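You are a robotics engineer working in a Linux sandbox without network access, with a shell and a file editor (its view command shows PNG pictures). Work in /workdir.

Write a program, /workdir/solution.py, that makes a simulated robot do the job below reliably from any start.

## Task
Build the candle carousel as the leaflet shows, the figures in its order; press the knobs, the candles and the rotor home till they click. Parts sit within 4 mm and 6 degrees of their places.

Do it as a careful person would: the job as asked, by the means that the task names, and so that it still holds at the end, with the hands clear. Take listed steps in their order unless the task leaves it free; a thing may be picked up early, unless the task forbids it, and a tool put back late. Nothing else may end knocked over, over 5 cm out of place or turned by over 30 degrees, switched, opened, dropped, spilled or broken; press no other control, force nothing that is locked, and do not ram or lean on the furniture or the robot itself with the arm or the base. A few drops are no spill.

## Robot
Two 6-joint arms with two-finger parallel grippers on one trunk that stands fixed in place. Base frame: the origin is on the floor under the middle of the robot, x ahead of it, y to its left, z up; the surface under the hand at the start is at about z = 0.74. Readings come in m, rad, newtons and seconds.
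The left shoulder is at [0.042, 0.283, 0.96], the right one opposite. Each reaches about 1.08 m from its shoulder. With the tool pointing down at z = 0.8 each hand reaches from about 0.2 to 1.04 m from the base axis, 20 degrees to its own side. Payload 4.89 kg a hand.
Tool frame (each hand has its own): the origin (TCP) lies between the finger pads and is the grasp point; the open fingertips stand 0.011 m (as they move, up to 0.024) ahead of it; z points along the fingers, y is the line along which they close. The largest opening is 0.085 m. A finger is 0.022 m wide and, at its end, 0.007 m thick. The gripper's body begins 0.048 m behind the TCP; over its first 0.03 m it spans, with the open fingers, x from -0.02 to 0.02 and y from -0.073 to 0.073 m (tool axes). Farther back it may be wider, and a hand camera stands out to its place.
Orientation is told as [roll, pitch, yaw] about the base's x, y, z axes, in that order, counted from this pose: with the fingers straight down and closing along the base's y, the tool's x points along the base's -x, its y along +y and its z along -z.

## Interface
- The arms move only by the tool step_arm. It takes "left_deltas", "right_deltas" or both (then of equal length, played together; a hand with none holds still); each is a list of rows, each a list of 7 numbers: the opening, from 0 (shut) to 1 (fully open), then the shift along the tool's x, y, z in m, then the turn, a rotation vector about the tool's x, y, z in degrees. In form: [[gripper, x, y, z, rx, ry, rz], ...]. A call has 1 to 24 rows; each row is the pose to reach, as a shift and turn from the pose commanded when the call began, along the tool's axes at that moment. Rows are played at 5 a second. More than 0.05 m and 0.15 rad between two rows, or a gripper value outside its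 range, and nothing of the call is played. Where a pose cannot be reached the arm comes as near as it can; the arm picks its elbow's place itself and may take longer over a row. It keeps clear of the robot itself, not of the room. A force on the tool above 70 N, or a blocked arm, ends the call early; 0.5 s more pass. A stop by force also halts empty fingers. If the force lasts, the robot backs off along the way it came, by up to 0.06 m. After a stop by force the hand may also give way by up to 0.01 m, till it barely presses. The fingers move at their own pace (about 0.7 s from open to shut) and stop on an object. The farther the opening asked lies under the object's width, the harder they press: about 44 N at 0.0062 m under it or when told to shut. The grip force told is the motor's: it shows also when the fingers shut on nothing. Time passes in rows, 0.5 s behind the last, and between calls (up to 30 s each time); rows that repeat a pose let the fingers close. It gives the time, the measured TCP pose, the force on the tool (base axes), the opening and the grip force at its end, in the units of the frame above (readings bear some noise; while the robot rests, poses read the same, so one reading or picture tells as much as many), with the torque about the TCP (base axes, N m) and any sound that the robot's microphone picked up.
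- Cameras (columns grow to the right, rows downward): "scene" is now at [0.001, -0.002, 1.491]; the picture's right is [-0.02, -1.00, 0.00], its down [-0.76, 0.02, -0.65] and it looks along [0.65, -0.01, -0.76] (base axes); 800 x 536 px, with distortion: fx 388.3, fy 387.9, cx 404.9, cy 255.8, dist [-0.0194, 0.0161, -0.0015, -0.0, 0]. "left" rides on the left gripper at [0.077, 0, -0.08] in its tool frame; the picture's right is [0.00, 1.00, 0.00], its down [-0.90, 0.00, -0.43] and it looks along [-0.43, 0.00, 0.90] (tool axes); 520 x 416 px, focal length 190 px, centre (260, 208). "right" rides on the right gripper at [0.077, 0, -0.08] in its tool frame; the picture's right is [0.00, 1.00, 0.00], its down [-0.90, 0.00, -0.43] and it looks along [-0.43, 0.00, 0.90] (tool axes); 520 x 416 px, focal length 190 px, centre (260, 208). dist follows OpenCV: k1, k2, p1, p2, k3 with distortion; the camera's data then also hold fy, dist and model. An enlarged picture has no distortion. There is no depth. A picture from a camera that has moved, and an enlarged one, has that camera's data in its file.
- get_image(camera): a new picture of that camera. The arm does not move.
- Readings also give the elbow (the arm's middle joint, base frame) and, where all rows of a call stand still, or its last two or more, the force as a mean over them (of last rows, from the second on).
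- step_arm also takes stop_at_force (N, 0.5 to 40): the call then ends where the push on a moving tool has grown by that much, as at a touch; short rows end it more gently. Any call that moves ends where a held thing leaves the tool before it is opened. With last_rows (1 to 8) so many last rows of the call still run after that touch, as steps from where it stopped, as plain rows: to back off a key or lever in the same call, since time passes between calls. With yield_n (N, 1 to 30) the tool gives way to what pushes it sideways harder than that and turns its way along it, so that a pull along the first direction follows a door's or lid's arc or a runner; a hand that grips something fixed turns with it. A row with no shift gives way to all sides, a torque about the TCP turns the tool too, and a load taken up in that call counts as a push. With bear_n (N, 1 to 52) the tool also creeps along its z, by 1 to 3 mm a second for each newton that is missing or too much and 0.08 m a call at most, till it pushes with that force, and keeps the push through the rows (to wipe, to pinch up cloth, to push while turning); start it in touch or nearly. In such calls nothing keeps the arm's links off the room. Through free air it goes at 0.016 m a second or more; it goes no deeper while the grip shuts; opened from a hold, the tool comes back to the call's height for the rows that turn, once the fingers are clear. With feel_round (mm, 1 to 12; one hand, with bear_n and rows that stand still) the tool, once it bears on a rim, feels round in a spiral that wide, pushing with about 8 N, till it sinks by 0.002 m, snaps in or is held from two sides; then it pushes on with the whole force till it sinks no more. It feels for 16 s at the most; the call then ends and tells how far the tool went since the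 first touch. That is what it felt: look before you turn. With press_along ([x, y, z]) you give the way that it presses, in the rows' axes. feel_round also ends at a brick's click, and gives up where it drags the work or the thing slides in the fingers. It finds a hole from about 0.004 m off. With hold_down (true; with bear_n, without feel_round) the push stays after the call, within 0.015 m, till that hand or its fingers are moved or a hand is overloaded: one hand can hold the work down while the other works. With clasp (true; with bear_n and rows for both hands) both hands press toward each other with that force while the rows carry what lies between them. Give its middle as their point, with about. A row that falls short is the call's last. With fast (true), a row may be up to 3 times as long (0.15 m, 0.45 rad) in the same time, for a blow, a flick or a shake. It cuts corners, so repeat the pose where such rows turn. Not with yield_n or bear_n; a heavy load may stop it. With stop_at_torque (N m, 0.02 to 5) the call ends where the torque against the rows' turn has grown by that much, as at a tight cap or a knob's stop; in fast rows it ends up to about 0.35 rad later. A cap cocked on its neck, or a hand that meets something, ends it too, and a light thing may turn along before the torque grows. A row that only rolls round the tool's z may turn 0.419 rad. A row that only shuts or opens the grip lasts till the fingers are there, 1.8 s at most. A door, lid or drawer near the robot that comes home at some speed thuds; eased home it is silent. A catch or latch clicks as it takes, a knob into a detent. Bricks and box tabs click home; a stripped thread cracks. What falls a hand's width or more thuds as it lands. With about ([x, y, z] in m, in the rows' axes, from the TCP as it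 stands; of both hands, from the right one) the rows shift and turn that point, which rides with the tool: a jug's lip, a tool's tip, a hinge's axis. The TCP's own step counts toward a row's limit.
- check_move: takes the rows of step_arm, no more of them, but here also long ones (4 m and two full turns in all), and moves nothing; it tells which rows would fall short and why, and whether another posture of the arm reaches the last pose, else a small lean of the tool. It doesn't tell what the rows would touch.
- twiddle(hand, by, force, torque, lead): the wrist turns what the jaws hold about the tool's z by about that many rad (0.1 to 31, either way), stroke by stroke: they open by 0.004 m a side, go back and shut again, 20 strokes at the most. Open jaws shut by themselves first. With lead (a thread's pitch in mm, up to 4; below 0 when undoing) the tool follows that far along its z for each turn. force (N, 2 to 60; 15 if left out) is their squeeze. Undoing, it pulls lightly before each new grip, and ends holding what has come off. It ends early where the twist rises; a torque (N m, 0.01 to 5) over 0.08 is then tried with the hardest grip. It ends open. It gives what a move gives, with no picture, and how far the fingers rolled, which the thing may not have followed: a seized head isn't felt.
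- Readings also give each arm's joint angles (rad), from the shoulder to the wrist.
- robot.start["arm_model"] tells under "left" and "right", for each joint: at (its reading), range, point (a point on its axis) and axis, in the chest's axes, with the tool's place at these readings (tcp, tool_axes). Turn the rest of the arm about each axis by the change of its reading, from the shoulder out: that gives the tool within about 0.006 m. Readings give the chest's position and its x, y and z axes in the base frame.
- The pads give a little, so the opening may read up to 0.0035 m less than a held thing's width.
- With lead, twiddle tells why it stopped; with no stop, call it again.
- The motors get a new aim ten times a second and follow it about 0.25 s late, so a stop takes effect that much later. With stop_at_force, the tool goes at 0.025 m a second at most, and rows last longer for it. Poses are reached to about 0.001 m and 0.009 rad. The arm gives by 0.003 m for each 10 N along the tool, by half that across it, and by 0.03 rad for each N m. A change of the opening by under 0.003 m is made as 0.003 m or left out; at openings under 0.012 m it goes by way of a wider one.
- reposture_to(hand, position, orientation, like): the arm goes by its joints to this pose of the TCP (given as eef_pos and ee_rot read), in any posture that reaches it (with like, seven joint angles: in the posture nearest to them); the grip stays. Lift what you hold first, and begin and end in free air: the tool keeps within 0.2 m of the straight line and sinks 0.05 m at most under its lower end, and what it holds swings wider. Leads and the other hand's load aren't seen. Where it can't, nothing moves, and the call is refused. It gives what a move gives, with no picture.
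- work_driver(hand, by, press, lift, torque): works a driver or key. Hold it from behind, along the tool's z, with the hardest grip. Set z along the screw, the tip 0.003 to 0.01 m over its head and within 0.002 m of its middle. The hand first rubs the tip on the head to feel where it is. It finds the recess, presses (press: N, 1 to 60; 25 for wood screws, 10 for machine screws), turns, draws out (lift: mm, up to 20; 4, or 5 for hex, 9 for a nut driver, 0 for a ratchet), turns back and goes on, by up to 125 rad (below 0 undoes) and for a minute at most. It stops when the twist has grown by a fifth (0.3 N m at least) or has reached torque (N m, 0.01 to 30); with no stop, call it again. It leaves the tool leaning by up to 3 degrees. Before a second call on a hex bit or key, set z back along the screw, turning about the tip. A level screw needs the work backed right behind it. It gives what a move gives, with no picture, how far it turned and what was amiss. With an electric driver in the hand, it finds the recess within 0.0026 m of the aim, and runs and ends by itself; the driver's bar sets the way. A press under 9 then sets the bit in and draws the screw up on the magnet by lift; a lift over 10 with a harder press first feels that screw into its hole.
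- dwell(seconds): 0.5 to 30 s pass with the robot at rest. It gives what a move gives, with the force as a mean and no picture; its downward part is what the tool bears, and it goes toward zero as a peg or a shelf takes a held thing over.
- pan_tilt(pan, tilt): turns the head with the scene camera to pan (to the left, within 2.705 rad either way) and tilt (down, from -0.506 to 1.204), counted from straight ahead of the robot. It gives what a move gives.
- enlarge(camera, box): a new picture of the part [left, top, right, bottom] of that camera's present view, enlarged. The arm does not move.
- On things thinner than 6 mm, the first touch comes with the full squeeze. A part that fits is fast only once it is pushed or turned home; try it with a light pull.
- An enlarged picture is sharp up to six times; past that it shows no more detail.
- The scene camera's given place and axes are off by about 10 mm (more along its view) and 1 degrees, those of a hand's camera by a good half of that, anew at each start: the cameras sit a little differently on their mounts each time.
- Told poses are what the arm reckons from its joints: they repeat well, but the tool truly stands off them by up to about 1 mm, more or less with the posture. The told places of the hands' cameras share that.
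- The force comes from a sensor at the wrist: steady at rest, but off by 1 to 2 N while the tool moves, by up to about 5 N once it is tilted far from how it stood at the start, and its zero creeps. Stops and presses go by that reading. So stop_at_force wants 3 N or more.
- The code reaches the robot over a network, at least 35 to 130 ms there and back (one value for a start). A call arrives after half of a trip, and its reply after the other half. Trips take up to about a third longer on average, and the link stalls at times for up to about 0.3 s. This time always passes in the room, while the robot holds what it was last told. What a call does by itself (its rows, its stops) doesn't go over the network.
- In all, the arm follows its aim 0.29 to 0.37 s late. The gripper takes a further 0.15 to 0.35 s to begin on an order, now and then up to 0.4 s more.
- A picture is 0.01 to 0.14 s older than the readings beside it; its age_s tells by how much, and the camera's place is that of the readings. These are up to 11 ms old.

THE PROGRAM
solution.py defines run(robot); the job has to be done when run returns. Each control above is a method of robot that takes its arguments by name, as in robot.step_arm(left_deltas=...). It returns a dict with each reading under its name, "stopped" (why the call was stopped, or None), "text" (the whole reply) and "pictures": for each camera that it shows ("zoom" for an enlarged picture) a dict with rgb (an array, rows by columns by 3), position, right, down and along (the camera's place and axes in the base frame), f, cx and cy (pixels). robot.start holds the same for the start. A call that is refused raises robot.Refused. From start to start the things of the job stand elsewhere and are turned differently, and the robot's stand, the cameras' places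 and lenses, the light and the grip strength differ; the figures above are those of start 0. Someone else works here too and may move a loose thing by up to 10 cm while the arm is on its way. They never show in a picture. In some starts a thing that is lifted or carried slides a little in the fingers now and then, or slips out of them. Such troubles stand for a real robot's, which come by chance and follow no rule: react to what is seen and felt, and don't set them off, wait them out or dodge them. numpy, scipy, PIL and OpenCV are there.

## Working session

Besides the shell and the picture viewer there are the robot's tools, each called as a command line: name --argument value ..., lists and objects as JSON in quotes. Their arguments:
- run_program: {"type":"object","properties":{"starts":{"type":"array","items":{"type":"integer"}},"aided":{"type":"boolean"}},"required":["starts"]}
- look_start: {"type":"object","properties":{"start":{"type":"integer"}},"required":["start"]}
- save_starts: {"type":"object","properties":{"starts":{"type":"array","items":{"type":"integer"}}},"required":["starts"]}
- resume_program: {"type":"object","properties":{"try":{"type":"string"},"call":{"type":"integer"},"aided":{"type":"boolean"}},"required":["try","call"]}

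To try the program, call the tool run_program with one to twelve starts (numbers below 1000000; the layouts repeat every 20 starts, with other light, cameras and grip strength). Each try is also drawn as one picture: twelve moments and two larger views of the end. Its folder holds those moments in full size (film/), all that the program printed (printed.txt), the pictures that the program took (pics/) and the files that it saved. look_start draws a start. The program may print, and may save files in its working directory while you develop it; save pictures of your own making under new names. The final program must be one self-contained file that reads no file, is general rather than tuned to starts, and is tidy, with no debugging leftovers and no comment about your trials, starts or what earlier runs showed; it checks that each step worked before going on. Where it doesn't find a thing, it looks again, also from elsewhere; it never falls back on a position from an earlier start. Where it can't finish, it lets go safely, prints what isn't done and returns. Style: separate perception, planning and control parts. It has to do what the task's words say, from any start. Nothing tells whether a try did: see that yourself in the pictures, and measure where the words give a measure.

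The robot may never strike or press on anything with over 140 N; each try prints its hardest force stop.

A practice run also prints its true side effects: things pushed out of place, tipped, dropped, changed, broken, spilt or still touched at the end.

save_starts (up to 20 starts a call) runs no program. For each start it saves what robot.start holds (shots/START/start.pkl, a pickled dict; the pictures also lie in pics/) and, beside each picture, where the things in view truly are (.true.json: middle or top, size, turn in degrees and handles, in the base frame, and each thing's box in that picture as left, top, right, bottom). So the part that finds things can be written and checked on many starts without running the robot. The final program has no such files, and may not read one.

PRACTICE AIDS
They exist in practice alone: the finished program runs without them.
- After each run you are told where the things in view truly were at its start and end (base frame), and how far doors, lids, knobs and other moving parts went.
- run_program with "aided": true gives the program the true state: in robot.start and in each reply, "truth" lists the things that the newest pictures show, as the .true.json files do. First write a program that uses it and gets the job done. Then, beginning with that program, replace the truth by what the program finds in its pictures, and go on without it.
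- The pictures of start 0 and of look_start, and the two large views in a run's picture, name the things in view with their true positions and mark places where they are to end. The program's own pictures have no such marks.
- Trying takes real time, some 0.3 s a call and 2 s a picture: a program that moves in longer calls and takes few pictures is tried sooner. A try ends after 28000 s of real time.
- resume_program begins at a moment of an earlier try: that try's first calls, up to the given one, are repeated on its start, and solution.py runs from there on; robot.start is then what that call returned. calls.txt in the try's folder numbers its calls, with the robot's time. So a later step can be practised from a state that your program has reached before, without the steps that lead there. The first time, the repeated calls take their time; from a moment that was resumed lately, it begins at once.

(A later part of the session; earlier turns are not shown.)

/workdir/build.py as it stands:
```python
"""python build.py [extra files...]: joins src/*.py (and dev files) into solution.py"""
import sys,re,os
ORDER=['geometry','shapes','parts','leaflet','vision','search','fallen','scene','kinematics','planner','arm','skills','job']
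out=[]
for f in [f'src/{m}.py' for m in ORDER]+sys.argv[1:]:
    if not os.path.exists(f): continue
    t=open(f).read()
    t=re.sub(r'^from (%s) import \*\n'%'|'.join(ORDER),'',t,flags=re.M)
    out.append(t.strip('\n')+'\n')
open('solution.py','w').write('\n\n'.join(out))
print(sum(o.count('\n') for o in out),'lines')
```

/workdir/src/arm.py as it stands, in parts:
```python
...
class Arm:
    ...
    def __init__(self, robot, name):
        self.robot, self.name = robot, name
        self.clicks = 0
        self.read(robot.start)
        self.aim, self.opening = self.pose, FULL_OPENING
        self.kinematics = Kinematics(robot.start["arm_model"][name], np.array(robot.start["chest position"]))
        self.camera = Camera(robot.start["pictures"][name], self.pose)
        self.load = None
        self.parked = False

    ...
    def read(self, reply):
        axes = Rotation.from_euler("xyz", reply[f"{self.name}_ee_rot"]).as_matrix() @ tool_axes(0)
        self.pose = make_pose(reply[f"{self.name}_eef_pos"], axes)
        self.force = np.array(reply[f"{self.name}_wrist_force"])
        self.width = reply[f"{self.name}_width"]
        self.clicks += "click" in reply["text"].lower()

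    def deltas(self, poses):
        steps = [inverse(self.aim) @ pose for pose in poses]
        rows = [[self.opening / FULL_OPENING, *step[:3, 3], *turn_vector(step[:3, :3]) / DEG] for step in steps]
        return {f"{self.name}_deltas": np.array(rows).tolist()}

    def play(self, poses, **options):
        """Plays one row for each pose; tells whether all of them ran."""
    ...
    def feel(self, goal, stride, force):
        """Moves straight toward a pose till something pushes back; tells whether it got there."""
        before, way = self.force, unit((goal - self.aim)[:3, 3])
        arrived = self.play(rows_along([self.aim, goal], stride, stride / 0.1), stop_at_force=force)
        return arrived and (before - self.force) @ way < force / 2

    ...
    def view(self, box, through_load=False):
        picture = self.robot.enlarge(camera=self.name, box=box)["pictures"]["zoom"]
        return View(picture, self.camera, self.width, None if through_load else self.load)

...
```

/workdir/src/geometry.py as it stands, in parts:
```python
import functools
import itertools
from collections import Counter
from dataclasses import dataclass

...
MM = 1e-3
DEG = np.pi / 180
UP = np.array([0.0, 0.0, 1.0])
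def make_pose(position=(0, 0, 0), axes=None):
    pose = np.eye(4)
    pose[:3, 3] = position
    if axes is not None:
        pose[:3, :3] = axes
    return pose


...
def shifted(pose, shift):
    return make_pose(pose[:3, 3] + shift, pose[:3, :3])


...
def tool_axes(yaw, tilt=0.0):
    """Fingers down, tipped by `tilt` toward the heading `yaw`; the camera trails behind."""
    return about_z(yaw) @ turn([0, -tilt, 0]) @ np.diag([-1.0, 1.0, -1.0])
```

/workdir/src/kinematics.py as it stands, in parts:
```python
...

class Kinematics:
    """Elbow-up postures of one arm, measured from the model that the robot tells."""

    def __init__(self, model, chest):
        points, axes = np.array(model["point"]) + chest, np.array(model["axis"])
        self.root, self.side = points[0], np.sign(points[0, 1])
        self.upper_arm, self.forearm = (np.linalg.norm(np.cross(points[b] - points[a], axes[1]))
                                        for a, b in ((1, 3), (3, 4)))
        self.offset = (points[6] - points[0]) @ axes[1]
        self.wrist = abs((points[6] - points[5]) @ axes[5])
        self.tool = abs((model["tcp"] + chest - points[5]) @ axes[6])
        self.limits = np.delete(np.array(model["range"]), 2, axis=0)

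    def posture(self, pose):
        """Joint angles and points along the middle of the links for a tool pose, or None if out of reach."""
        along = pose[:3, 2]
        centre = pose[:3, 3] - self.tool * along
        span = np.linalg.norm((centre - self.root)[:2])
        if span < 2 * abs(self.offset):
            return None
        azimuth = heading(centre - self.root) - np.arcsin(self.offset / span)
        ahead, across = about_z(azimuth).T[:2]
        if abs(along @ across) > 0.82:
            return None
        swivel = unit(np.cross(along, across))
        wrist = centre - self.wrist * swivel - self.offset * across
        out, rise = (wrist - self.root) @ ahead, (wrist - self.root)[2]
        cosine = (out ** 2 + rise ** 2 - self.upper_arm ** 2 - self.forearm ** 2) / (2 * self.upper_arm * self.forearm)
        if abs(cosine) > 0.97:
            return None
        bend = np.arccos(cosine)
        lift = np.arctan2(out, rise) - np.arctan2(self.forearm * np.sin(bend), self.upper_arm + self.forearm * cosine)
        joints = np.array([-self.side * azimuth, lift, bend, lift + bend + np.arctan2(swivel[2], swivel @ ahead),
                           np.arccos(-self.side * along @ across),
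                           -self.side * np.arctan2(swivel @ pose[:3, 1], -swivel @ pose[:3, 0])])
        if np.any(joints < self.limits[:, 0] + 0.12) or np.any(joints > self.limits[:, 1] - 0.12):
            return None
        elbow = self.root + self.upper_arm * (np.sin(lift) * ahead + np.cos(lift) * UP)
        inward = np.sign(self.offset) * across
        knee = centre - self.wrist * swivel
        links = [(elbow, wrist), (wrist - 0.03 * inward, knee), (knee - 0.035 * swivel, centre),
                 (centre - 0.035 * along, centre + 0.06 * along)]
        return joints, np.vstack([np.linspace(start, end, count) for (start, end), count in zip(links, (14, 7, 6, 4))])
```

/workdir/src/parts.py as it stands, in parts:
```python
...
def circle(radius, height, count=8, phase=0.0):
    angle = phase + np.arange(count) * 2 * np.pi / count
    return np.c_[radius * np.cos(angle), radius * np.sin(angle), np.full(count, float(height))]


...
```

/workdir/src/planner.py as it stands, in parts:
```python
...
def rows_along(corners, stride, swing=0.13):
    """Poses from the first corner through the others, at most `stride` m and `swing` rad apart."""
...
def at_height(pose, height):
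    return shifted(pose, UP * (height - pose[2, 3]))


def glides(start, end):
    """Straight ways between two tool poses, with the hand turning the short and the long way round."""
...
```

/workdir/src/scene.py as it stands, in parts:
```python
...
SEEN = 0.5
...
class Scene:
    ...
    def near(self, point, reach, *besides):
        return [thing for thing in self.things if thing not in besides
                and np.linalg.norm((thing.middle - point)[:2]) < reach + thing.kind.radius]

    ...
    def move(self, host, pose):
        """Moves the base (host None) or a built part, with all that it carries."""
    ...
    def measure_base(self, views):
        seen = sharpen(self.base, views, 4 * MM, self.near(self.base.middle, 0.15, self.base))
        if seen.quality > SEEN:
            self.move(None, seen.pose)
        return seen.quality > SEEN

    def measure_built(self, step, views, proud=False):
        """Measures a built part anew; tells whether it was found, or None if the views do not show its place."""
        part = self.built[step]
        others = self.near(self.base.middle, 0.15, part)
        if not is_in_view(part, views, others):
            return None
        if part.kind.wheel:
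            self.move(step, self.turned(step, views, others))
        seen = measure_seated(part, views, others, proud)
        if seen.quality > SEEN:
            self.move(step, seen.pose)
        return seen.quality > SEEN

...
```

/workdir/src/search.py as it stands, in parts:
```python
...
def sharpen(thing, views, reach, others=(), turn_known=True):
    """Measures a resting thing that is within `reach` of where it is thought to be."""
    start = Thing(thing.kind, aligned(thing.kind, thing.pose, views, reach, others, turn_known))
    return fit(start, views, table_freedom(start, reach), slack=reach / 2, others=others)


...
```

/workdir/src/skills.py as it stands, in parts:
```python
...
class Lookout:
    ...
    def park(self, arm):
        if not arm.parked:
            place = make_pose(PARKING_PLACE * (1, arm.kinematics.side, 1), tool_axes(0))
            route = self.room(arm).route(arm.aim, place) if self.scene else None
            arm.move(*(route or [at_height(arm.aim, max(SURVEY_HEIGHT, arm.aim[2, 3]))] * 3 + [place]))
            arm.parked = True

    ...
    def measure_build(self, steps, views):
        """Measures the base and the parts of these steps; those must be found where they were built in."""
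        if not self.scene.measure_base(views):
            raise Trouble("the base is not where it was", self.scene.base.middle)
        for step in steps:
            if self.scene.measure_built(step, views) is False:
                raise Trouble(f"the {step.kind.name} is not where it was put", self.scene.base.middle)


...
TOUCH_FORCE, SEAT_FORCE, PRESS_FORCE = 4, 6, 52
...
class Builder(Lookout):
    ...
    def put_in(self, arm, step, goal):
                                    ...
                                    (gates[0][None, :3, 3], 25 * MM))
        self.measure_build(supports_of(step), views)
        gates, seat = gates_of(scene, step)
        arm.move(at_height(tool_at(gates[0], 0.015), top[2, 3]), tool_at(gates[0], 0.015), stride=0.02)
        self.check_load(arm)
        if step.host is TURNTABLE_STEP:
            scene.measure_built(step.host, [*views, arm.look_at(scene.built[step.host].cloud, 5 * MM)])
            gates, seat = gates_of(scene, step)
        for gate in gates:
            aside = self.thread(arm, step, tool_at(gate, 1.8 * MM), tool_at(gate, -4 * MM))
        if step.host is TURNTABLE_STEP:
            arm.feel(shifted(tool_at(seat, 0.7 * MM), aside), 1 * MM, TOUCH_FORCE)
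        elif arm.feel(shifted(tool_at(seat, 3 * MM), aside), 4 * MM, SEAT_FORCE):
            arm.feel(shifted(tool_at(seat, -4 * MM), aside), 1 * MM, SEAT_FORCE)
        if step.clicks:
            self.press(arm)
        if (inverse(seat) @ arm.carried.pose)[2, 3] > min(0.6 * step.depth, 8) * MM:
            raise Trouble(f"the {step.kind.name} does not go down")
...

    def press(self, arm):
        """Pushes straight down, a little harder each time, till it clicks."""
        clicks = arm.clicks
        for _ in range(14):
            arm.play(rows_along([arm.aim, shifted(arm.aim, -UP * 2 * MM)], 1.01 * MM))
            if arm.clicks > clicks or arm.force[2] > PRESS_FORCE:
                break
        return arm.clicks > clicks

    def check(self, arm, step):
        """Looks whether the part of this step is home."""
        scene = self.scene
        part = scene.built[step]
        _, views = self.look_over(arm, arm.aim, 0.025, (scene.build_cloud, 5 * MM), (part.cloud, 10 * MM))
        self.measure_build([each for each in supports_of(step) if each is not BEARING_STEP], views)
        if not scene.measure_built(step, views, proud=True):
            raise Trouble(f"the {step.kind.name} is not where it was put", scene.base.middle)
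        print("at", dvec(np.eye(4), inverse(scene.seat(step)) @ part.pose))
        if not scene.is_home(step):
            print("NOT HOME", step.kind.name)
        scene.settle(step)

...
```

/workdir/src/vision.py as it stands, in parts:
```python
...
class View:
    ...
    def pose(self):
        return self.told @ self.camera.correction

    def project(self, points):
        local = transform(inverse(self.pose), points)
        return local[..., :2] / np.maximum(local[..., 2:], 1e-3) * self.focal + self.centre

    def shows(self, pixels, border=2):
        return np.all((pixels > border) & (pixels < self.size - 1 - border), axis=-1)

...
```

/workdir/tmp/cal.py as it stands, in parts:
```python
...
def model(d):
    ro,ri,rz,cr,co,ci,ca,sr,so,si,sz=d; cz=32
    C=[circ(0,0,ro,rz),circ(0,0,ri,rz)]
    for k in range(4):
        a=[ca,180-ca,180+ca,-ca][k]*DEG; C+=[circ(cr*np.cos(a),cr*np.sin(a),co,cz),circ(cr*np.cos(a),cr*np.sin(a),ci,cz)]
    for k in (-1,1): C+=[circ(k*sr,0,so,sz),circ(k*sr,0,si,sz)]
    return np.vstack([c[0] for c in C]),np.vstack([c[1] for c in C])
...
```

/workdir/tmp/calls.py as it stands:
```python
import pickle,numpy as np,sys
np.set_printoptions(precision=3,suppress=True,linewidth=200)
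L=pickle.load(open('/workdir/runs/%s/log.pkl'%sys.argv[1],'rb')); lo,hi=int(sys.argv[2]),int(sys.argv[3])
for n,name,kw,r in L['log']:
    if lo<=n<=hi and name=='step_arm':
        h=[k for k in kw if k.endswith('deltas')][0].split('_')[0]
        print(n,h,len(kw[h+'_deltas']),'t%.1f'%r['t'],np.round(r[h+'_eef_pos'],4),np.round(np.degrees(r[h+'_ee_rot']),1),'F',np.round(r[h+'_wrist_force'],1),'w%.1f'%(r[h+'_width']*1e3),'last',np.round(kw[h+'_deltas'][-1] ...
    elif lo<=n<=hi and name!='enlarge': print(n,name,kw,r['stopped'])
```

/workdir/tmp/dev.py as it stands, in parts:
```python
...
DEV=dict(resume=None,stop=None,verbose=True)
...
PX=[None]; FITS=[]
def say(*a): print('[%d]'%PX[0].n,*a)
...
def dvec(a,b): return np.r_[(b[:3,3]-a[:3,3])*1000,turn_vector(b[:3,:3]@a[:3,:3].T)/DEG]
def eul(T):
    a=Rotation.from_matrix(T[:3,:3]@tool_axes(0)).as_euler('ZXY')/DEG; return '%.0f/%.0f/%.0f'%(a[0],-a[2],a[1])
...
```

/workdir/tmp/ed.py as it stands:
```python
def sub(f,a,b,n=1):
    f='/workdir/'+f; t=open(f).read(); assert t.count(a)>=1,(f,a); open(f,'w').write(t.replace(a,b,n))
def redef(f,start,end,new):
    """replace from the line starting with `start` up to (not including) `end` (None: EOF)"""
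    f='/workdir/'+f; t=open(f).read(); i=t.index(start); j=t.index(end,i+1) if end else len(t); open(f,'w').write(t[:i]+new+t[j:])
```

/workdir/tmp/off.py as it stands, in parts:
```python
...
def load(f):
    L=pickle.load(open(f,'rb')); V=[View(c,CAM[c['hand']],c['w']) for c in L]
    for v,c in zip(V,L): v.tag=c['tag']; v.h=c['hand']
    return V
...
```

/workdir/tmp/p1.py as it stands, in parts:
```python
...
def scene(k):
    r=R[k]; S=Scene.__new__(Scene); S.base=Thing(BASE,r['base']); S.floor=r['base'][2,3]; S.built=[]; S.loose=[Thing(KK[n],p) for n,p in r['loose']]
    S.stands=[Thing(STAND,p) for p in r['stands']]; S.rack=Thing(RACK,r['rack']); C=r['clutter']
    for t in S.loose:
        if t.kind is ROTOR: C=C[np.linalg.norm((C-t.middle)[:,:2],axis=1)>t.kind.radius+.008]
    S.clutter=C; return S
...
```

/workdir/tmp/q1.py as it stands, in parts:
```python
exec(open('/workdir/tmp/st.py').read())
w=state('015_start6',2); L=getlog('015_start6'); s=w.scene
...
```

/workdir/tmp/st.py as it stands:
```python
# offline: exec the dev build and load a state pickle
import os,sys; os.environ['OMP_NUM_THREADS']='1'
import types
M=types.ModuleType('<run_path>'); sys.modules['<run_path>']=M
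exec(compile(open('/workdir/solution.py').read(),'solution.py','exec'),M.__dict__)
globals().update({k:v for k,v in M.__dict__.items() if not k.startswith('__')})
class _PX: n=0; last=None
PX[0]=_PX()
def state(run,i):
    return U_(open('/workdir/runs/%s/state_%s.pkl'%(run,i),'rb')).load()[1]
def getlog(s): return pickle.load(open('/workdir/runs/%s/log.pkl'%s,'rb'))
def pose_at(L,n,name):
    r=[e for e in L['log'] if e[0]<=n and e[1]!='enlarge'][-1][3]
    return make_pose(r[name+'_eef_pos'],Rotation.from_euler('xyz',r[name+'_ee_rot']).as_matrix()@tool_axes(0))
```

View /workdir/tmp/a.png

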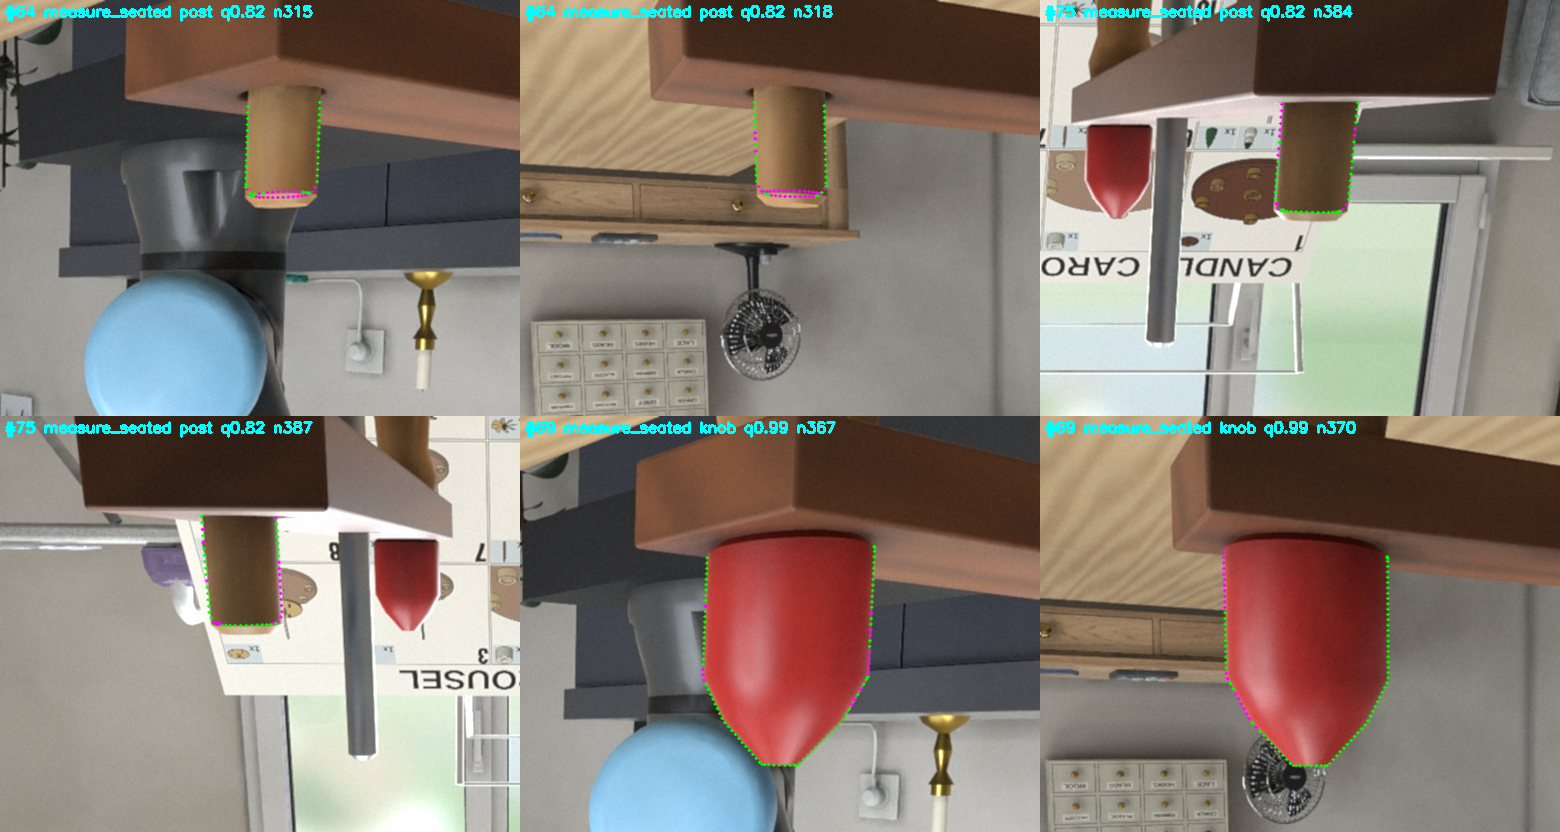

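```bash
cd /workdir; cat > tmp/probe.py <<'EOF'
def run(robot):
    import time
    w=Builder(robot); rng=np.random.default_rng(1); out=[]
    name='right' if robot.start['left_eef_pos'][2]>1.08 else 'left'
    print(name)
    for a in w.arms: w.park(a)
    a=[a for a in w.arms if a.name==name][0]; side=a.kinematics.side
    a.move(make_pose((0.55,side*0.15,1.1),tool_axes(0))); t0=time.time()
    while time.time()-t0<330 and len(out)<2500:
        T=make_pose((rng.uniform(.25,.7),side*rng.uniform(-.4,.5),rng.uniform(.78,1.05)),tool_axes(rng.uniform(-np.pi,np.pi),rng.uniform(-40,90)*DEG if rng.random()<.6 else rng.uniform(-90,90)*DEG))
        p=a.kinematics.posture(T)
        if p is None or p[1][:,2].min()<.785: continue
        for poses in glides(a.aim,T):
            ps=[a.kinematics.posture(q) for q in poses]
            if None not in ps and np.abs(np.diff([j for j,_ in ps],axis=0)).max()<.6: break
        else: continue
        rows=[poses[int(k)] for k in np.linspace(0,len(poses)-1,7)[1:]]
        try: r=robot.check_move(**a.deltas(rows))
        except robot.Refused as e: print(e); continue
        out.append((T,r['text']))
    pickle.dump((name,out),open('probe.pkl','wb')); print(len(out),out[0][1][:300])
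EOF
python build.py tmp/dev.py tmp/probe.py; python - <<'EOF'
import pickle
for k in (0,1,2,3): print(k,pickle.load(open(f'/workdir/shots/{k}/start.pkl','rb'))['left_eef_pos'])
EOF
```

```text
2156 lines
0 [0.5683, 0.2183, 1.0825]
1 [0.5329, 0.3689, 1.0847]
2 [0.5925, 0.2202, 0.9835]
3 [0.5729, 0.2756, 1.0372]
```

run_program --starts '[0,2]'

```text
start 0: the program ran to its end; ended at 202 s after 2503 calls; force stops 0; side effects: none; picture: runs/019_start0/film.png
truly, at the start (base frame, m): carousel base middle [0.595, 0.048, 0.756], turned -180.0 degrees; spindle bearing middle [0.435, -0.036, 0.749], turned -100.0 degrees; carousel spindle middle [0.751, -0.215, 0.832], turned 96.0 degrees; carousel turntable middle [0.536, 0.242, 0.752], turned 62.0 degrees; wooden fir middle [0.525, -0.183, 0.766], turned -50.0 degrees; wooden snowman middle [0.454, -0.135, 0.763], turned 124.0 degrees; wooden gnome middle [0.405, -0.149, 0.766], turned 91.0 degrees; carousel post middle [0.744, -0.147, 0.819], turned 96.0 degrees; carousel post middle [0.758, -0.284, 0.819], turned 96.0 degrees; carousel crossbar middle [0.755, 0.056, 0.745], turned -93.0 degrees; post knob middle [0.434, -0.268, 0.749], turned -110.0 degrees; post knob middle [0.415, -0.074, 0.749], turned 171.0 degrees; carousel rotor middle [0.709, 0.251, 0.761], turned 86.0 degrees; carousel candle middle [0.692, -0.152, 0.778], turned 96.0 degrees; carousel candle middle [0.697, -0.198, 0.778], turned 96.0 degrees; carousel candle middle [0.701, -0.243, 0.778], turned 96.0 degrees
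truly, at the end (base frame, m): carousel base middle [0.595, 0.048, 0.756], turned -180.0 degrees; spindle bearing middle [0.435, -0.036, 0.749], turned -100.0 degrees; carousel spindle middle [0.751, -0.215, 0.832], turned 96.0 degrees; carousel turntable middle [0.536, 0.242, 0.752], turned 62.0 degrees; wooden fir middle [0.525, -0.183, 0.766], turned -50.0 degrees; wooden snowman middle [0.454, -0.135, 0.763], turned 124.0 degrees; wooden gnome middle [0.405, -0.149, 0.766], turned 91.0 degrees; carousel post middle [0.744, -0.147, 0.819], turned 96.0 degrees; carousel post middle [0.758, -0.284, 0.819], turned 96.0 degrees; carousel crossbar middle [0.755, 0.056, 0.745], turned -93.0 degrees; post knob middle [0.434, -0.268, 0.749], turned -110.0 degrees; post knob middle [0.415, -0.074, 0.749], turned 171.0 degrees; carousel rotor middle [0.709, 0.251, 0.761], turned 86.0 degrees; carousel candle middle [0.692, -0.152, 0.778], turned 96.0 degrees; carousel candle middle [0.697, -0.198, 0.778], turned 96.0 degrees; carousel candle middle [0.701, -0.243, 0.778], turned 96.0 degrees
right
2500 right hand would fall short: row 6 (row 6: joint 6 at its end (1 is at the shoulder); short by 0.004 m and 0.384 rad; another posture of the arm reaches the last pose)

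start 2: the program ran to its end; ended at 192 s after 2503 calls; force stops 0; side effects: none; picture: runs/019_start2/film.png
truly, at the start (base frame, m): carousel base middle [0.541, 0.015, 0.756], turned 67.0 degrees; spindle bearing middle [0.667, -0.163, 0.749], turned -150.0 degrees; carousel spindle middle [0.859, -0.254, 0.832], turned 79.0 degrees; carousel turntable middle [0.643, 0.259, 0.752], turned -70.0 degrees; wooden fir middle [0.711, -0.289, 0.766], turned 105.0 degrees; wooden snowman middle [0.928, -0.392, 0.763], turned -1.0 degrees; wooden gnome middle [0.744, -0.032, 0.766], turned -31.0 degrees; carousel post middle [0.872, -0.186, 0.819], turned 79.0 degrees; carousel post middle [0.846, -0.321, 0.819], turned 79.0 degrees; carousel crossbar middle [0.804, 0.07, 0.745], turned -179.0 degrees; post knob middle [0.589, -0.397, 0.749], turned -7.0 degrees; post knob middle [0.718, 0.013, 0.749], turned -92.0 degrees; carousel rotor middle [0.81, 0.181, 0.761], turned 86.0 degrees; carousel candle middle [0.821, -0.176, 0.778], turned 79.0 degrees; carousel candle middle [0.812, -0.221, 0.778], turned 79.0 degrees; carousel candle middle [0.803, -0.266, 0.778], turned 79.0 degrees
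truly, at the end (base frame, m): carousel base middle [0.541, 0.015, 0.756], turned 67.0 degrees; spindle bearing middle [0.667, -0.163, 0.749], turned -150.0 degrees; carousel spindle middle [0.859, -0.254, 0.832], turned 79.0 degrees; carousel turntable middle [0.643, 0.259, 0.752], turned -70.0 degrees; wooden fir middle [0.711, -0.289, 0.766], turned 105.0 degrees; wooden snowman middle [0.928, -0.392, 0.763], turned -1.0 degrees; wooden gnome middle [0.744, -0.032, 0.766], turned -31.0 degrees; carousel post middle [0.872, -0.186, 0.819], turned 79.0 degrees; carousel post middle [0.846, -0.321, 0.819], turned 79.0 degrees; carousel crossbar middle [0.804, 0.07, 0.745], turned -179.0 degrees; post knob middle [0.589, -0.397, 0.749], turned -7.0 degrees; post knob middle [0.718, 0.013, 0.749], turned -92.0 degrees; carousel rotor middle [0.81, 0.181, 0.761], turned 86.0 degrees; carousel candle middle [0.821, -0.176, 0.778], turned 79.0 degrees; carousel candle middle [0.812, -0.221, 0.778], turned 79.0 degrees; carousel candle middle [0.803, -0.266, 0.778], turned 79.0 degrees
left
2500 every row is in reach
```

```bash
cd /workdir; cat > tmp/q2.py <<'EOF'
exec(open('/workdir/tmp/st.py').read())
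import re
np.set_printoptions(precision=3)
import matplotlib; matplotlib.use('Agg'); import matplotlib.pyplot as plt
fig,ax=plt.subplots(2,3,figsize=(15,9))
for row,k in enumerate((0,2)):
    name,out=pickle.load(open(f'runs/019_start{k}/probe.pkl','rb')); st=pickle.load(open(f'shots/{k}/start.pkl','rb'))
    K=Kinematics(st['arm_model'][name],np.array(st['chest position']))
    why=[re.sub(r'[\d.]{3,}','#',re.findall(r'row 6: ([^;]*)',t)[0]) if 'row 6:' in t else 'ok' if 'every' in t else 'earlier' for T,t in out]
    print(name,Counter(why)); print(K.limits.T)
    P=[K.posture(T) for T,t in out]; J=np.array([p[0] for p in P]); Lk=np.array([p[1] for p in P]); why=np.array(why)
    for y,c in zip(sorted(set(why),key=lambda s:s!='ok'),['0.8','b','r','g','m','c','y']):
        m=why==y; i=np.hypot(Lk[m,:,0],Lk[m,:,1]).argmin(1); Q=Lk[m][np.arange(m.sum()),i]
        ax[row,0].plot(Q[:,0],Q[:,1],'.',color=c,label=y[:30],ms=4); ax[row,1].plot(J[m,3],J[m,4],'.',color=c,ms=4); ax[row,2].plot(J[m,2],J[m,5],'.',color=c,ms=4)
    ax[row,0].legend(fontsize=7); ax[row,0].set_xlim(-.1,.45); ax[row,0].set_ylim(-.45,.45); ax[row,0].grid()
plt.tight_layout(); plt.savefig('tmp/a.png',dpi=80)
EOF
python tmp/q2.py
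```

```text
Traceback (most recent call last):
  File "/workdir/tmp/q2.py", line 4, in <module>
    import matplotlib; matplotlib.use('Agg'); import matplotlib.pyplot as plt
    ^^^^^^^^^^^^^^^^^
ModuleNotFoundError: No module named 'matplotlib'
```

View /workdir/tmp/a.png

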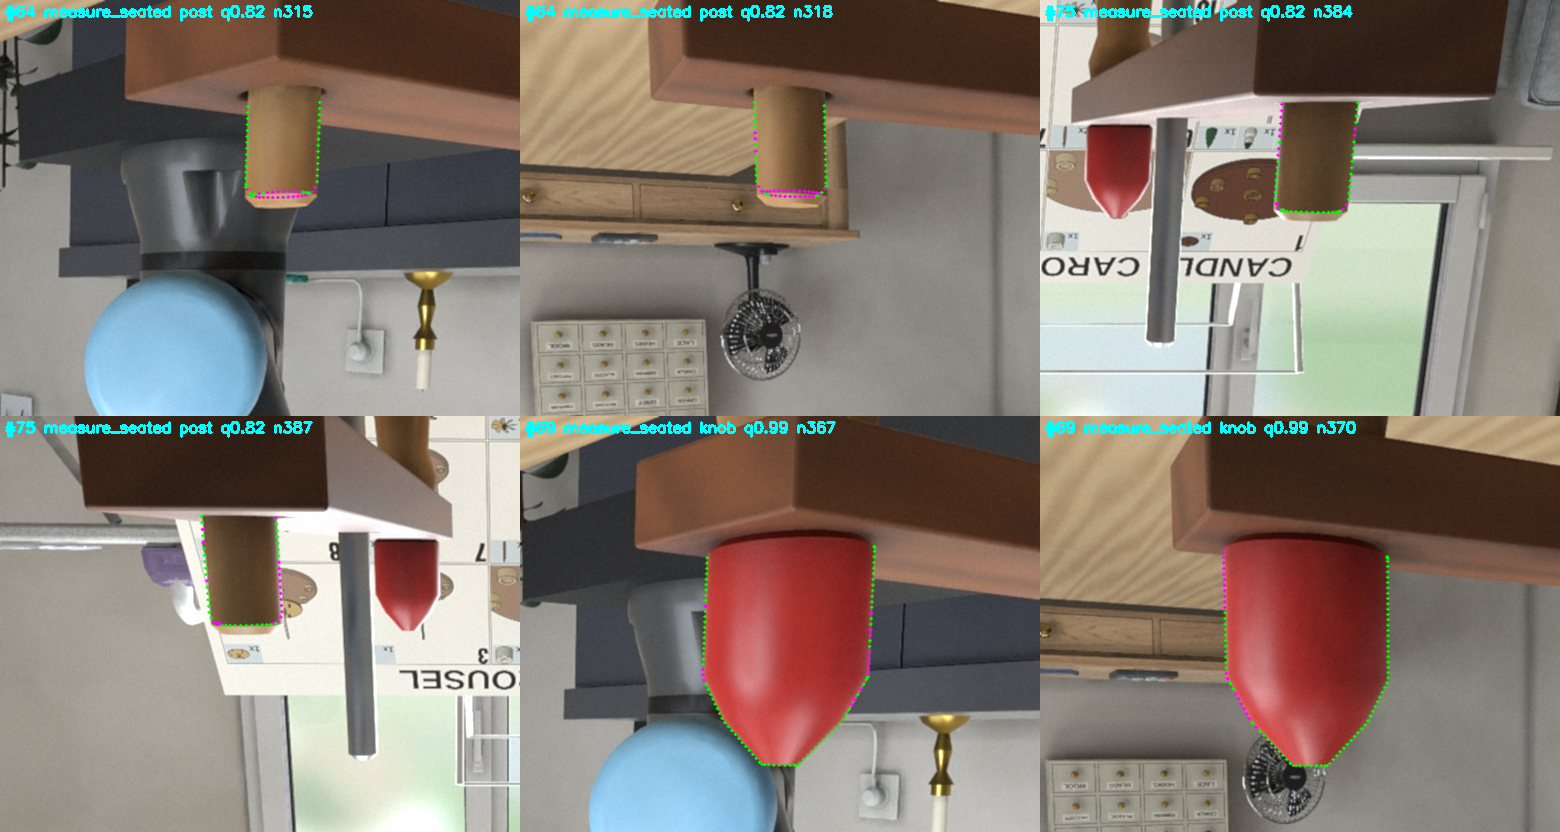

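```bash
cd /workdir; cat > tmp/q2.py <<'EOF'
exec(open('/workdir/tmp/st.py').read())
import re
np.set_printoptions(precision=2)
im=np.full((660,1200,3),255,np.uint8)
def dot(r,c,x,y,xr,yr,col):
    for a,b in zip(x,y): cv2.circle(im,(int(c*400+10+380*(a-xr[0])/(xr[1]-xr[0])),int(r*330+320-310*(b-yr[0])/(yr[1]-yr[0]))),2,col,-1)
D={}
for row,k in enumerate((0,2)):
    name,out=pickle.load(open(f'runs/019_start{k}/probe.pkl','rb')); st=pickle.load(open(f'shots/{k}/start.pkl','rb'))
    K=Kinematics(st['arm_model'][name],np.array(st['chest position']))
    why=[re.sub(r'[\d.]{3,}','#',re.findall(r'row 6: ([^;]*)',t)[0])[:30] if 'row 6:' in t else 'ok' if 'every' in t else 'earlier' for T,t in out]
    print(name,Counter(why)); print(K.limits.T)
    P=[K.posture(T) for T,t in out]; J=np.array([p[0] for p in P]); Lk=np.array([p[1] for p in P]); why=np.array(why); D[name]=(K,out,J,Lk,why)
    for y in sorted(set(why),key=lambda s:s!='ok'):
        c=(200,200,200) if y=='ok' else (0,0,255) if 'body' in y else (255,0,0) if 'joint 6' in y else (0,160,0) if 'itself' in y else (0,0,0)
        m=why==y
        dot(row,0,J[m,2],J[m,3],(0.3,3),(-1,4),c); dot(row,1,J[m,3],J[m,4],(-1,4),(.5,2.7),c); dot(row,2,J[m,0],J[m,5],(-2,1),(-3.2,3.2),c)
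cv2.imwrite('tmp/a.png',im); pickle.dump({n:d[1:] for n,d in D.items()},open('tmp/probe_d.pkl','wb'))
EOF
python tmp/q2.py
```

```text
right Counter({'ok': 2317, 'joint 6 at its end (1 is at th': 82, 'the arm would meet the other a': 78, 'earlier': 13, "the arm would meet the robot's": 8, 'joint 3 at its end (1 is at th': 2})
[[-2.97 -1.66  0.03 -1.15 -2.97 -3.05]
 [ 2.97  1.95  2.86  4.76  2.97  3.05]]
left Counter({'ok': 2293, 'joint 6 at its end (1 is at th': 100, 'the arm would meet the other a': 81, 'earlier': 17, "the arm would meet the robot's": 6, 'joint 3 at its end (1 is at th': 3})
[[-2.97 -1.66  0.03 -1.15 -2.97 -3.05]
 [ 2.97  1.95  2.86  4.76  2.97  3.05]]
```

View /workdir/tmp/a.png

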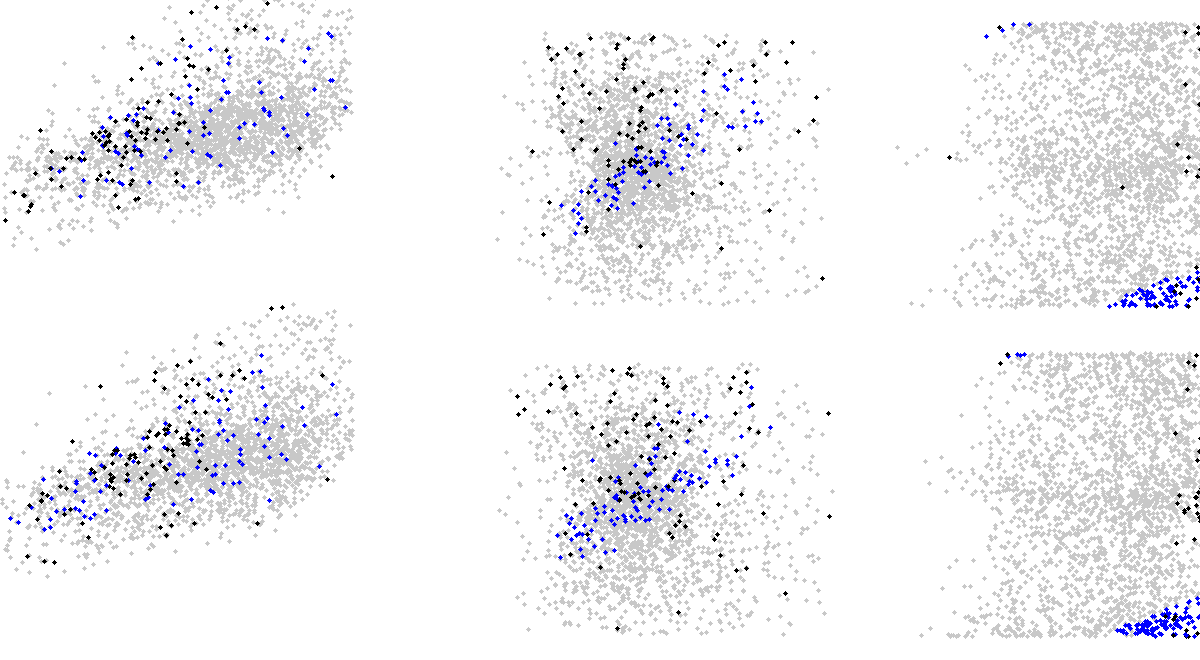

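```bash
cd /workdir; cat > tmp/q3.py <<'EOF'
exec(open('/workdir/tmp/st.py').read())
import re
np.set_printoptions(precision=2)
D=pickle.load(open('tmp/probe_d.pkl','rb'))
for name,(out,J,Lk,why) in D.items():
    s=1 if name=='left' else -1
    P=np.array([T[:3,3] for T,t in out]); R=np.hypot(Lk[...,0],Lk[...,1]); rmin=R.min(1)
    for i in np.flatnonzero(np.char.find(why,'robot')>=0): print(name,P[i],eul(out[i][0]),J[i],'near',Lk[i,R[i].argmin()],'r%.2f'%rmin[i],'link',R[i].argmin())
    ok=why=='ok'; print('ok rmin',np.sort(rmin[ok])[:12])
    m=np.char.find(why,'other')>=0
    ymax=np.max(-s*Lk[...,1],axis=1)
    print('other: y tcp',np.sort(-s*P[m,1])[[0,1,2,5,10,20]],'links',np.sort(ymax[m])[[0,1,2,5,10,20]],'x',np.sort(P[m,0])[[-1,-5,-20]], 'azim',np.sort(J[m,0])[[0,1,2,5,10,20,40]],'ok azim',np.percentile(J[ok,0],[90,95,99,100]))
    for i in np.flatnonzero(why=='earlier')[:6]: print(P[i],eul(out[i][0]),out[i][1][28:130])
EOF
python tmp/q3.py; python tmp/calls.py 018_start6 396 396 | cut -c1-100;  python - <<'EOF'
import pickle
L=pickle.load(open('/workdir/runs/018_start6/log.pkl','rb'))
print([r['right_joint angles'] for n,name,kw,r in L['log'] if n==396])
EOF
```

```text
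right [0.35 0.1  0.82] 6/64/-0 [1.16 0.85 2.04 3.68 2.47 0.66] near [ 0.1  -0.01  0.83] r0.10 link 21
right [0.29 0.03 0.83] 77/65/0 [ 0.46  0.92  2.57  4.43  0.8  -0.47] near [ 0.17 -0.22  0.82] r0.27 link 21
right [ 0.4  -0.04  0.79] -161/-59/0 [ 0.74  0.91  2.42  4.31  1.92 -2.92] near [ 0.18 -0.12  0.94] r0.21 link 27
right [0.34 0.14 0.78] 39/61/0 [0.99 0.95 2.13 4.11 1.84 0.15] near [ 0.14 -0.05  0.79] r0.15 link 21
right [ 0.29 -0.1   0.81] 14/54/0 [0.9  0.85 2.68 4.35 2.08 0.42] near [ 0.08 -0.16  0.97] r0.17 link 27
right [0.31 0.18 0.8 ] 16/63/0 [1.24 0.93 1.92 3.69 2.39 0.58] near [0.07 0.03 0.81] r0.08 link 21
right [ 0.29 -0.46  0.84] 173/42/-0 [-0.51  0.09  2.36  1.76  1.82  2.85] near [ 0.09 -0.44  1.38] r0.45 link 0
right [ 0.26 -0.3   0.89] -78/-72/0 [-0.9  -0.04  2.59  1.32  1.13  0.15] near [ 0.05 -0.41  1.38] r0.41 link 0
ok rmin [0.06 0.06 0.07 0.1  0.1  0.11 0.11 0.11 0.11 0.12 0.12 0.12]
other: y tcp [0.04 0.04 0.05 0.11 0.18 0.24] links [0.11 0.15 0.16 0.22 0.25 0.27] x [0.49 0.42 0.34] azim [0.93 0.96 0.96 1.05 1.07 1.1  1.15] ok azim [0.92 1.02 1.12 1.24]
[0.34 0.32 0.82] 155/-54/0  row 5, 6 (row 5: the arm would meet the other arm; short by 0.013 m and 0.07 rad; no clear posture re
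[0.26 0.33 0.86] -62/1/0  row 5, 6 (row 5: the arm would meet the other arm; short by 0.011 m and 0.017 rad; no clear posture r
[0.32 0.39 0.94] 18/65/0  row 5, 6 (row 5: the arm would meet the other arm; short by 0.049 m and 0.105 rad; no clear posture r
[0.29 0.33 0.96] -135/0/0  row 5, 6 (row 5: joint 6 at its end (1 is at the shoulder); short by 0.016 m and 0.977 rad; no clear 
[0.29 0.38 0.96] -132/-8/0  row 5, 6 (row 5: joint 6 at its end (1 is at the shoulder); short by 0.018 m and 0.995 rad; no clear 
[0.26 0.28 0.86] -42/13/0  row 5, 6 (row 5: the arm would meet the other arm; short by 0.014 m and 0.017 rad; no clear posture r
left [ 0.34 -0.08  0.93] -26/86/0 [1.07 0.87 2.16 4.5  2.18 0.05] near [0.09 0.04 0.95] r0.10 link 27
left [ 0.28 -0.23  0.81] -17/60/0 [1.31 0.91 1.8  3.43 2.4  0.69] near [ 0.05 -0.07  0.84] r0.09 link 21
left [ 0.29 -0.15  0.9 ] -60/81/0 [ 0.92  0.88  2.23  4.52  1.45 -0.02] near [0.16 0.07 0.81] r0.17 link 21
left [0.26 0.42 1.05] -173/44/0 [-0.44 -0.28  2.06  1.03  1.79  2.91] near [-0.05  0.37  1.37] r0.37 link 0
left [0.26 0.41 0.89] -177/18/0 [-0.49 -0.51  2.56  1.76  1.71  2.72] near [-0.12  0.32  1.33] r0.34 link 0
left [0.29 0.1  0.81] 14/54/0 [1.08 0.59 2.52 3.43 2.47 1.18] near [0.08 0.05 0.97] r0.09 link 27
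ok rmin [0.04 0.06 0.08 0.08 0.08 0.1  0.1  0.11 0.11 0.12 0.12 0.13]
other: y tcp [-0.03 -0.    0.03  0.06  0.16  0.23] links [0.14 0.15 0.15 0.2  0.22 0.25] x [0.48 0.39 0.32] azim [0.89 0.89 0.89 0.96 1.03 1.08 1.14] ok azim [0.91 0.99 1.1  1.28]
[ 0.34 -0.32  0.82] 155/-54/0 row 5, 6 (row 5: the arm would meet the other arm; short by 0.051 m and 0.332 rad; no clear posture re
[ 0.3  -0.39  0.9 ] 32/27/0 row 5, 6 (row 5: the arm would meet the other arm; short by 0.054 m and 0.052 rad; no clear posture re
[ 0.29 -0.38  0.99] 138/5/0 row 5, 6 (row 5: joint 6 at its end (1 is at the shoulder); short by 0.018 m and 1.047 rad; another po
[ 0.29 -0.34  1.03] 133/-9/0 row 5, 6 (row 5: joint 6 at its end (1 is at the shoulder); short by 0.016 m and 0.977 rad; another po
[ 0.26 -0.34  0.8 ] 43/7/0 row 5, 6 (row 5: the arm would meet the other arm; short by 0.011 m and 0.017 rad; no clear posture re
[ 0.29 -0.29  0.88] 34/42/0 row 5, 6 (row 5: the arm would meet the other arm; short by 0.023 m and 0.035 rad; no clear posture re
396 right 1 t499.2 [ 0.402 -0.099  0.923] [ -2.3 -80.9   3.1] F [ 1.2 -0.4 -1.6] w18.0 last [0.    0
[[0.845, 0.801, 0.0, 2.398, 4.536, 2.388, 0.164]]
```

```bash
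cd /workdir; cat > tmp/q3.py <<'EOF'
exec(open('/workdir/tmp/st.py').read())
np.set_printoptions(precision=2)
D=pickle.load(open('tmp/probe_d.pkl','rb'))
for name,(out,J,Lk,why) in D.items():
    P=np.array([T[:3,3] for T,t in out]); R=np.hypot(Lk[...,0],Lk[...,1]); rmin=R.min(1)
    keep=(J[:,0]<.87)&(J[:,3]<4.0)&(rmin>.16)&(J[:,2]<2.65)
    print(name,Counter(why[keep].tolist()))
    for i in np.flatnonzero(keep&(why!='ok')&(np.char.find(why,'joint 6')<0)): print(P[i],eul(out[i][0]),J[i],out[i][1][28:110])
    m=(why=='ok')&(J[:,3]>4.0); print('ok with j4>4',m.sum(),'; j4>4.2',((why=='ok')&(J[:,3]>4.2)).sum(), (J[:,3]>4.2).sum())
EOF
python tmp/q3.py
```

```text
right Counter({'ok': 1954, 'joint 6 at its end (1 is at th': 58, "the arm would meet the robot's": 2})
[ 0.29 -0.46  0.84] 173/42/-0 [-0.51  0.09  2.36  1.76  1.82  2.85]  row 6 (row 6: the arm would meet the robot's body; short by 0.054 m and 3.403 rad
[ 0.26 -0.3   0.89] -78/-72/0 [-0.9  -0.04  2.59  1.32  1.13  0.15]  row 6 (row 6: the arm would meet the robot's body; short by 0.033 m and 0.157 rad
ok with j4>4 30 ; j4>4.2 13 16
left Counter({'ok': 1944, 'joint 6 at its end (1 is at th': 67, 'joint 3 at its end (1 is at th': 3, "the arm would meet the robot's": 2})
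[ 0.62 -0.34  0.81] 167/-29/0 [ 0.87  1.19  0.75  2.36  1.87 -2.57] row 6 (row 6: joint 3 at its end (1 is at the shoulder); short by 0.083 m and 4.50
[ 0.42 -0.28  0.9 ] 175/35/0 [ 0.81  1.09  0.49  1.11  1.18 -2.51] row 6 (row 6: joint 3 at its end (1 is at the shoulder); short by 0.02 m and 1.204
[0.26 0.42 1.05] -173/44/0 [-0.44 -0.28  2.06  1.03  1.79  2.91] row 6 (row 6: the arm would meet the robot's body; short by 0.043 m and 3.264 rad;
[0.26 0.41 0.89] -177/18/0 [-0.49 -0.51  2.56  1.76  1.71  2.72] row 6 (row 6: the arm would meet the robot's body; short by 0.038 m and 2.531 rad;
[ 0.61 -0.26  0.88] 162/-66/0 [ 0.87  1.04  1.34  3.47  2.07 -2.9 ] row 6 (row 6: joint 3 at its end (1 is at the shoulder); short by 0.058 m and 4.18
ok with j4>4 42 ; j4>4.2 24 26
```

```bash
cd /workdir; cat > tmp/e.py <<'EOF'
exec(open('/workdir/tmp/ed.py').read())
sub('src/kinematics.py','''        self.limits = np.delete(np.array(model["range"]), 2, axis=0)
''','''        self.limits = np.delete(np.array(model["range"]), 2, axis=0) + (0.12, -0.12)
        self.limits[:, 1] = np.minimum(self.limits[:, 1], SELF_CLEAR_LIMITS)
''')
sub('src/kinematics.py','''self.limits[:, 0] + 0.12) or np.any(joints > self.limits[:, 1] - 0.12):''','''self.limits[:, 0]) or np.any(joints > self.limits[:, 1]):''')
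sub('src/kinematics.py','''        if span < 2 * abs(self.offset):''','''        if span < 2 * abs(self.offset) or np.hypot(*centre[:2]) < TRUNK_ROOM:''')
sub('src/kinematics.py','''

class Kinematics:''','''
# Beyond these joint angles, or with its wrist nearer to the trunk, an arm may meet the robot itself.
SELF_CLEAR_LIMITS = (0.87, np.inf, 2.65, 4.1, np.inf, np.inf)
TRUNK_ROOM = 0.2


class Kinematics:''')
sub('src/arm.py','''        self.clicks += "click" in reply["text"].lower()
''','''        for sound in re.findall(r"snap|click|pop", str(reply.get("heard"))):
            self.clicked = sound != "pop"
''')
sub('src/arm.py','self.clicks = 0','self.clicked = False')
sub('src/geometry.py','import itertools\n','import itertools\nimport re\n')
redef('src/skills.py','    def press(','    def check(','''    def press(self, arm):
        """Pushes straight down, a little harder each time, till it clicks."""
        for _ in range(14):
            if arm.clicked or arm.force[2] > PRESS_FORCE:
                return
            arm.play(rows_along([arm.aim, shifted(arm.aim, -UP * 1.5 * MM)], 1.01 * MM))

''')
sub('src/skills.py','''        for gate in gates:
''','''        arm.clicked = False
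        for gate in gates:
''')
sub('src/skills.py','''        if not self.scene.measure_base(views):''','''        if self.scene.measure_base(views) is False:''')
sub('src/scene.py','''        seen = sharpen(self.base, views, 4 * MM, self.near(self.base.middle, 0.15, self.base))
''','''        """Measures the base anew; tells whether it was found, or None if the views do not show its place."""
        views = [view for view in views if view.shows(view.project(self.base.cloud)).mean() > 0.5]
        if not views:
            return None
        seen = sharpen(self.base, views, 4 * MM, self.near(self.base.middle, 0.15, self.base))
''')
sub('src/scene.py','''            return None
        seen = sharpen(self.base, views, 4 * MM, self.near(self.base.middle, 0.15, self.base))
        if seen.quality > SEEN:
            self.move(None, seen.pose)
        return seen.quality > SEEN''','''            return None
        seen = sharpen(self.base, views, 4 * MM, self.near(self.base.middle, 0.15, self.base))
        if seen.quality > SEEN:
            self.move(None, seen.pose)
        return bool(seen.quality > SEEN)''')
sub('src/scene.py','''            self.move(step, seen.pose)
        return seen.quality > SEEN''','''            self.move(step, seen.pose)
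        return bool(seen.quality > SEEN)''')
EOF
python tmp/e.py; cat > tmp/fr.py <<'EOF'
DEV['only']=[0,1,6,7,8,9,10,11,12,15]; DEV['keys']=('Trouble','Error','NOT')
_thread=Builder.thread
def thread(s,arm,step,above,below):
    aside=np.array([1.4,1.2,0])*MM
    if arm.feel(shifted(above,aside),3*MM,4) and arm.feel(shifted(below,aside),8*MM,4): say('  no block'); return aside
    p0=arm.pose; t0=PX[0].last['t']
    arm.play([arm.aim]*2,bear_n=8,feel_round=4,press_along=(-arm.aim[2,:3]).tolist()); arm.aim=arm.pose
    say('  FEEL',step.kind.name,dvec(p0,arm.pose),'dt %.1f'%(PX[0].last['t']-t0))
    arm.play([arm.aim])
    if arm.pose[2,3]<below[2,3]+2*MM: return (arm.pose-below)[:3,3]*(1,1,0)
    arm.move(at_height(arm.aim,above[2,3]+MM)); return _thread(s,arm,step,above,below)
Builder.thread=thread
EOF
python build.py tmp/dev.py tmp/fr.py
```

```text
2157 lines
```

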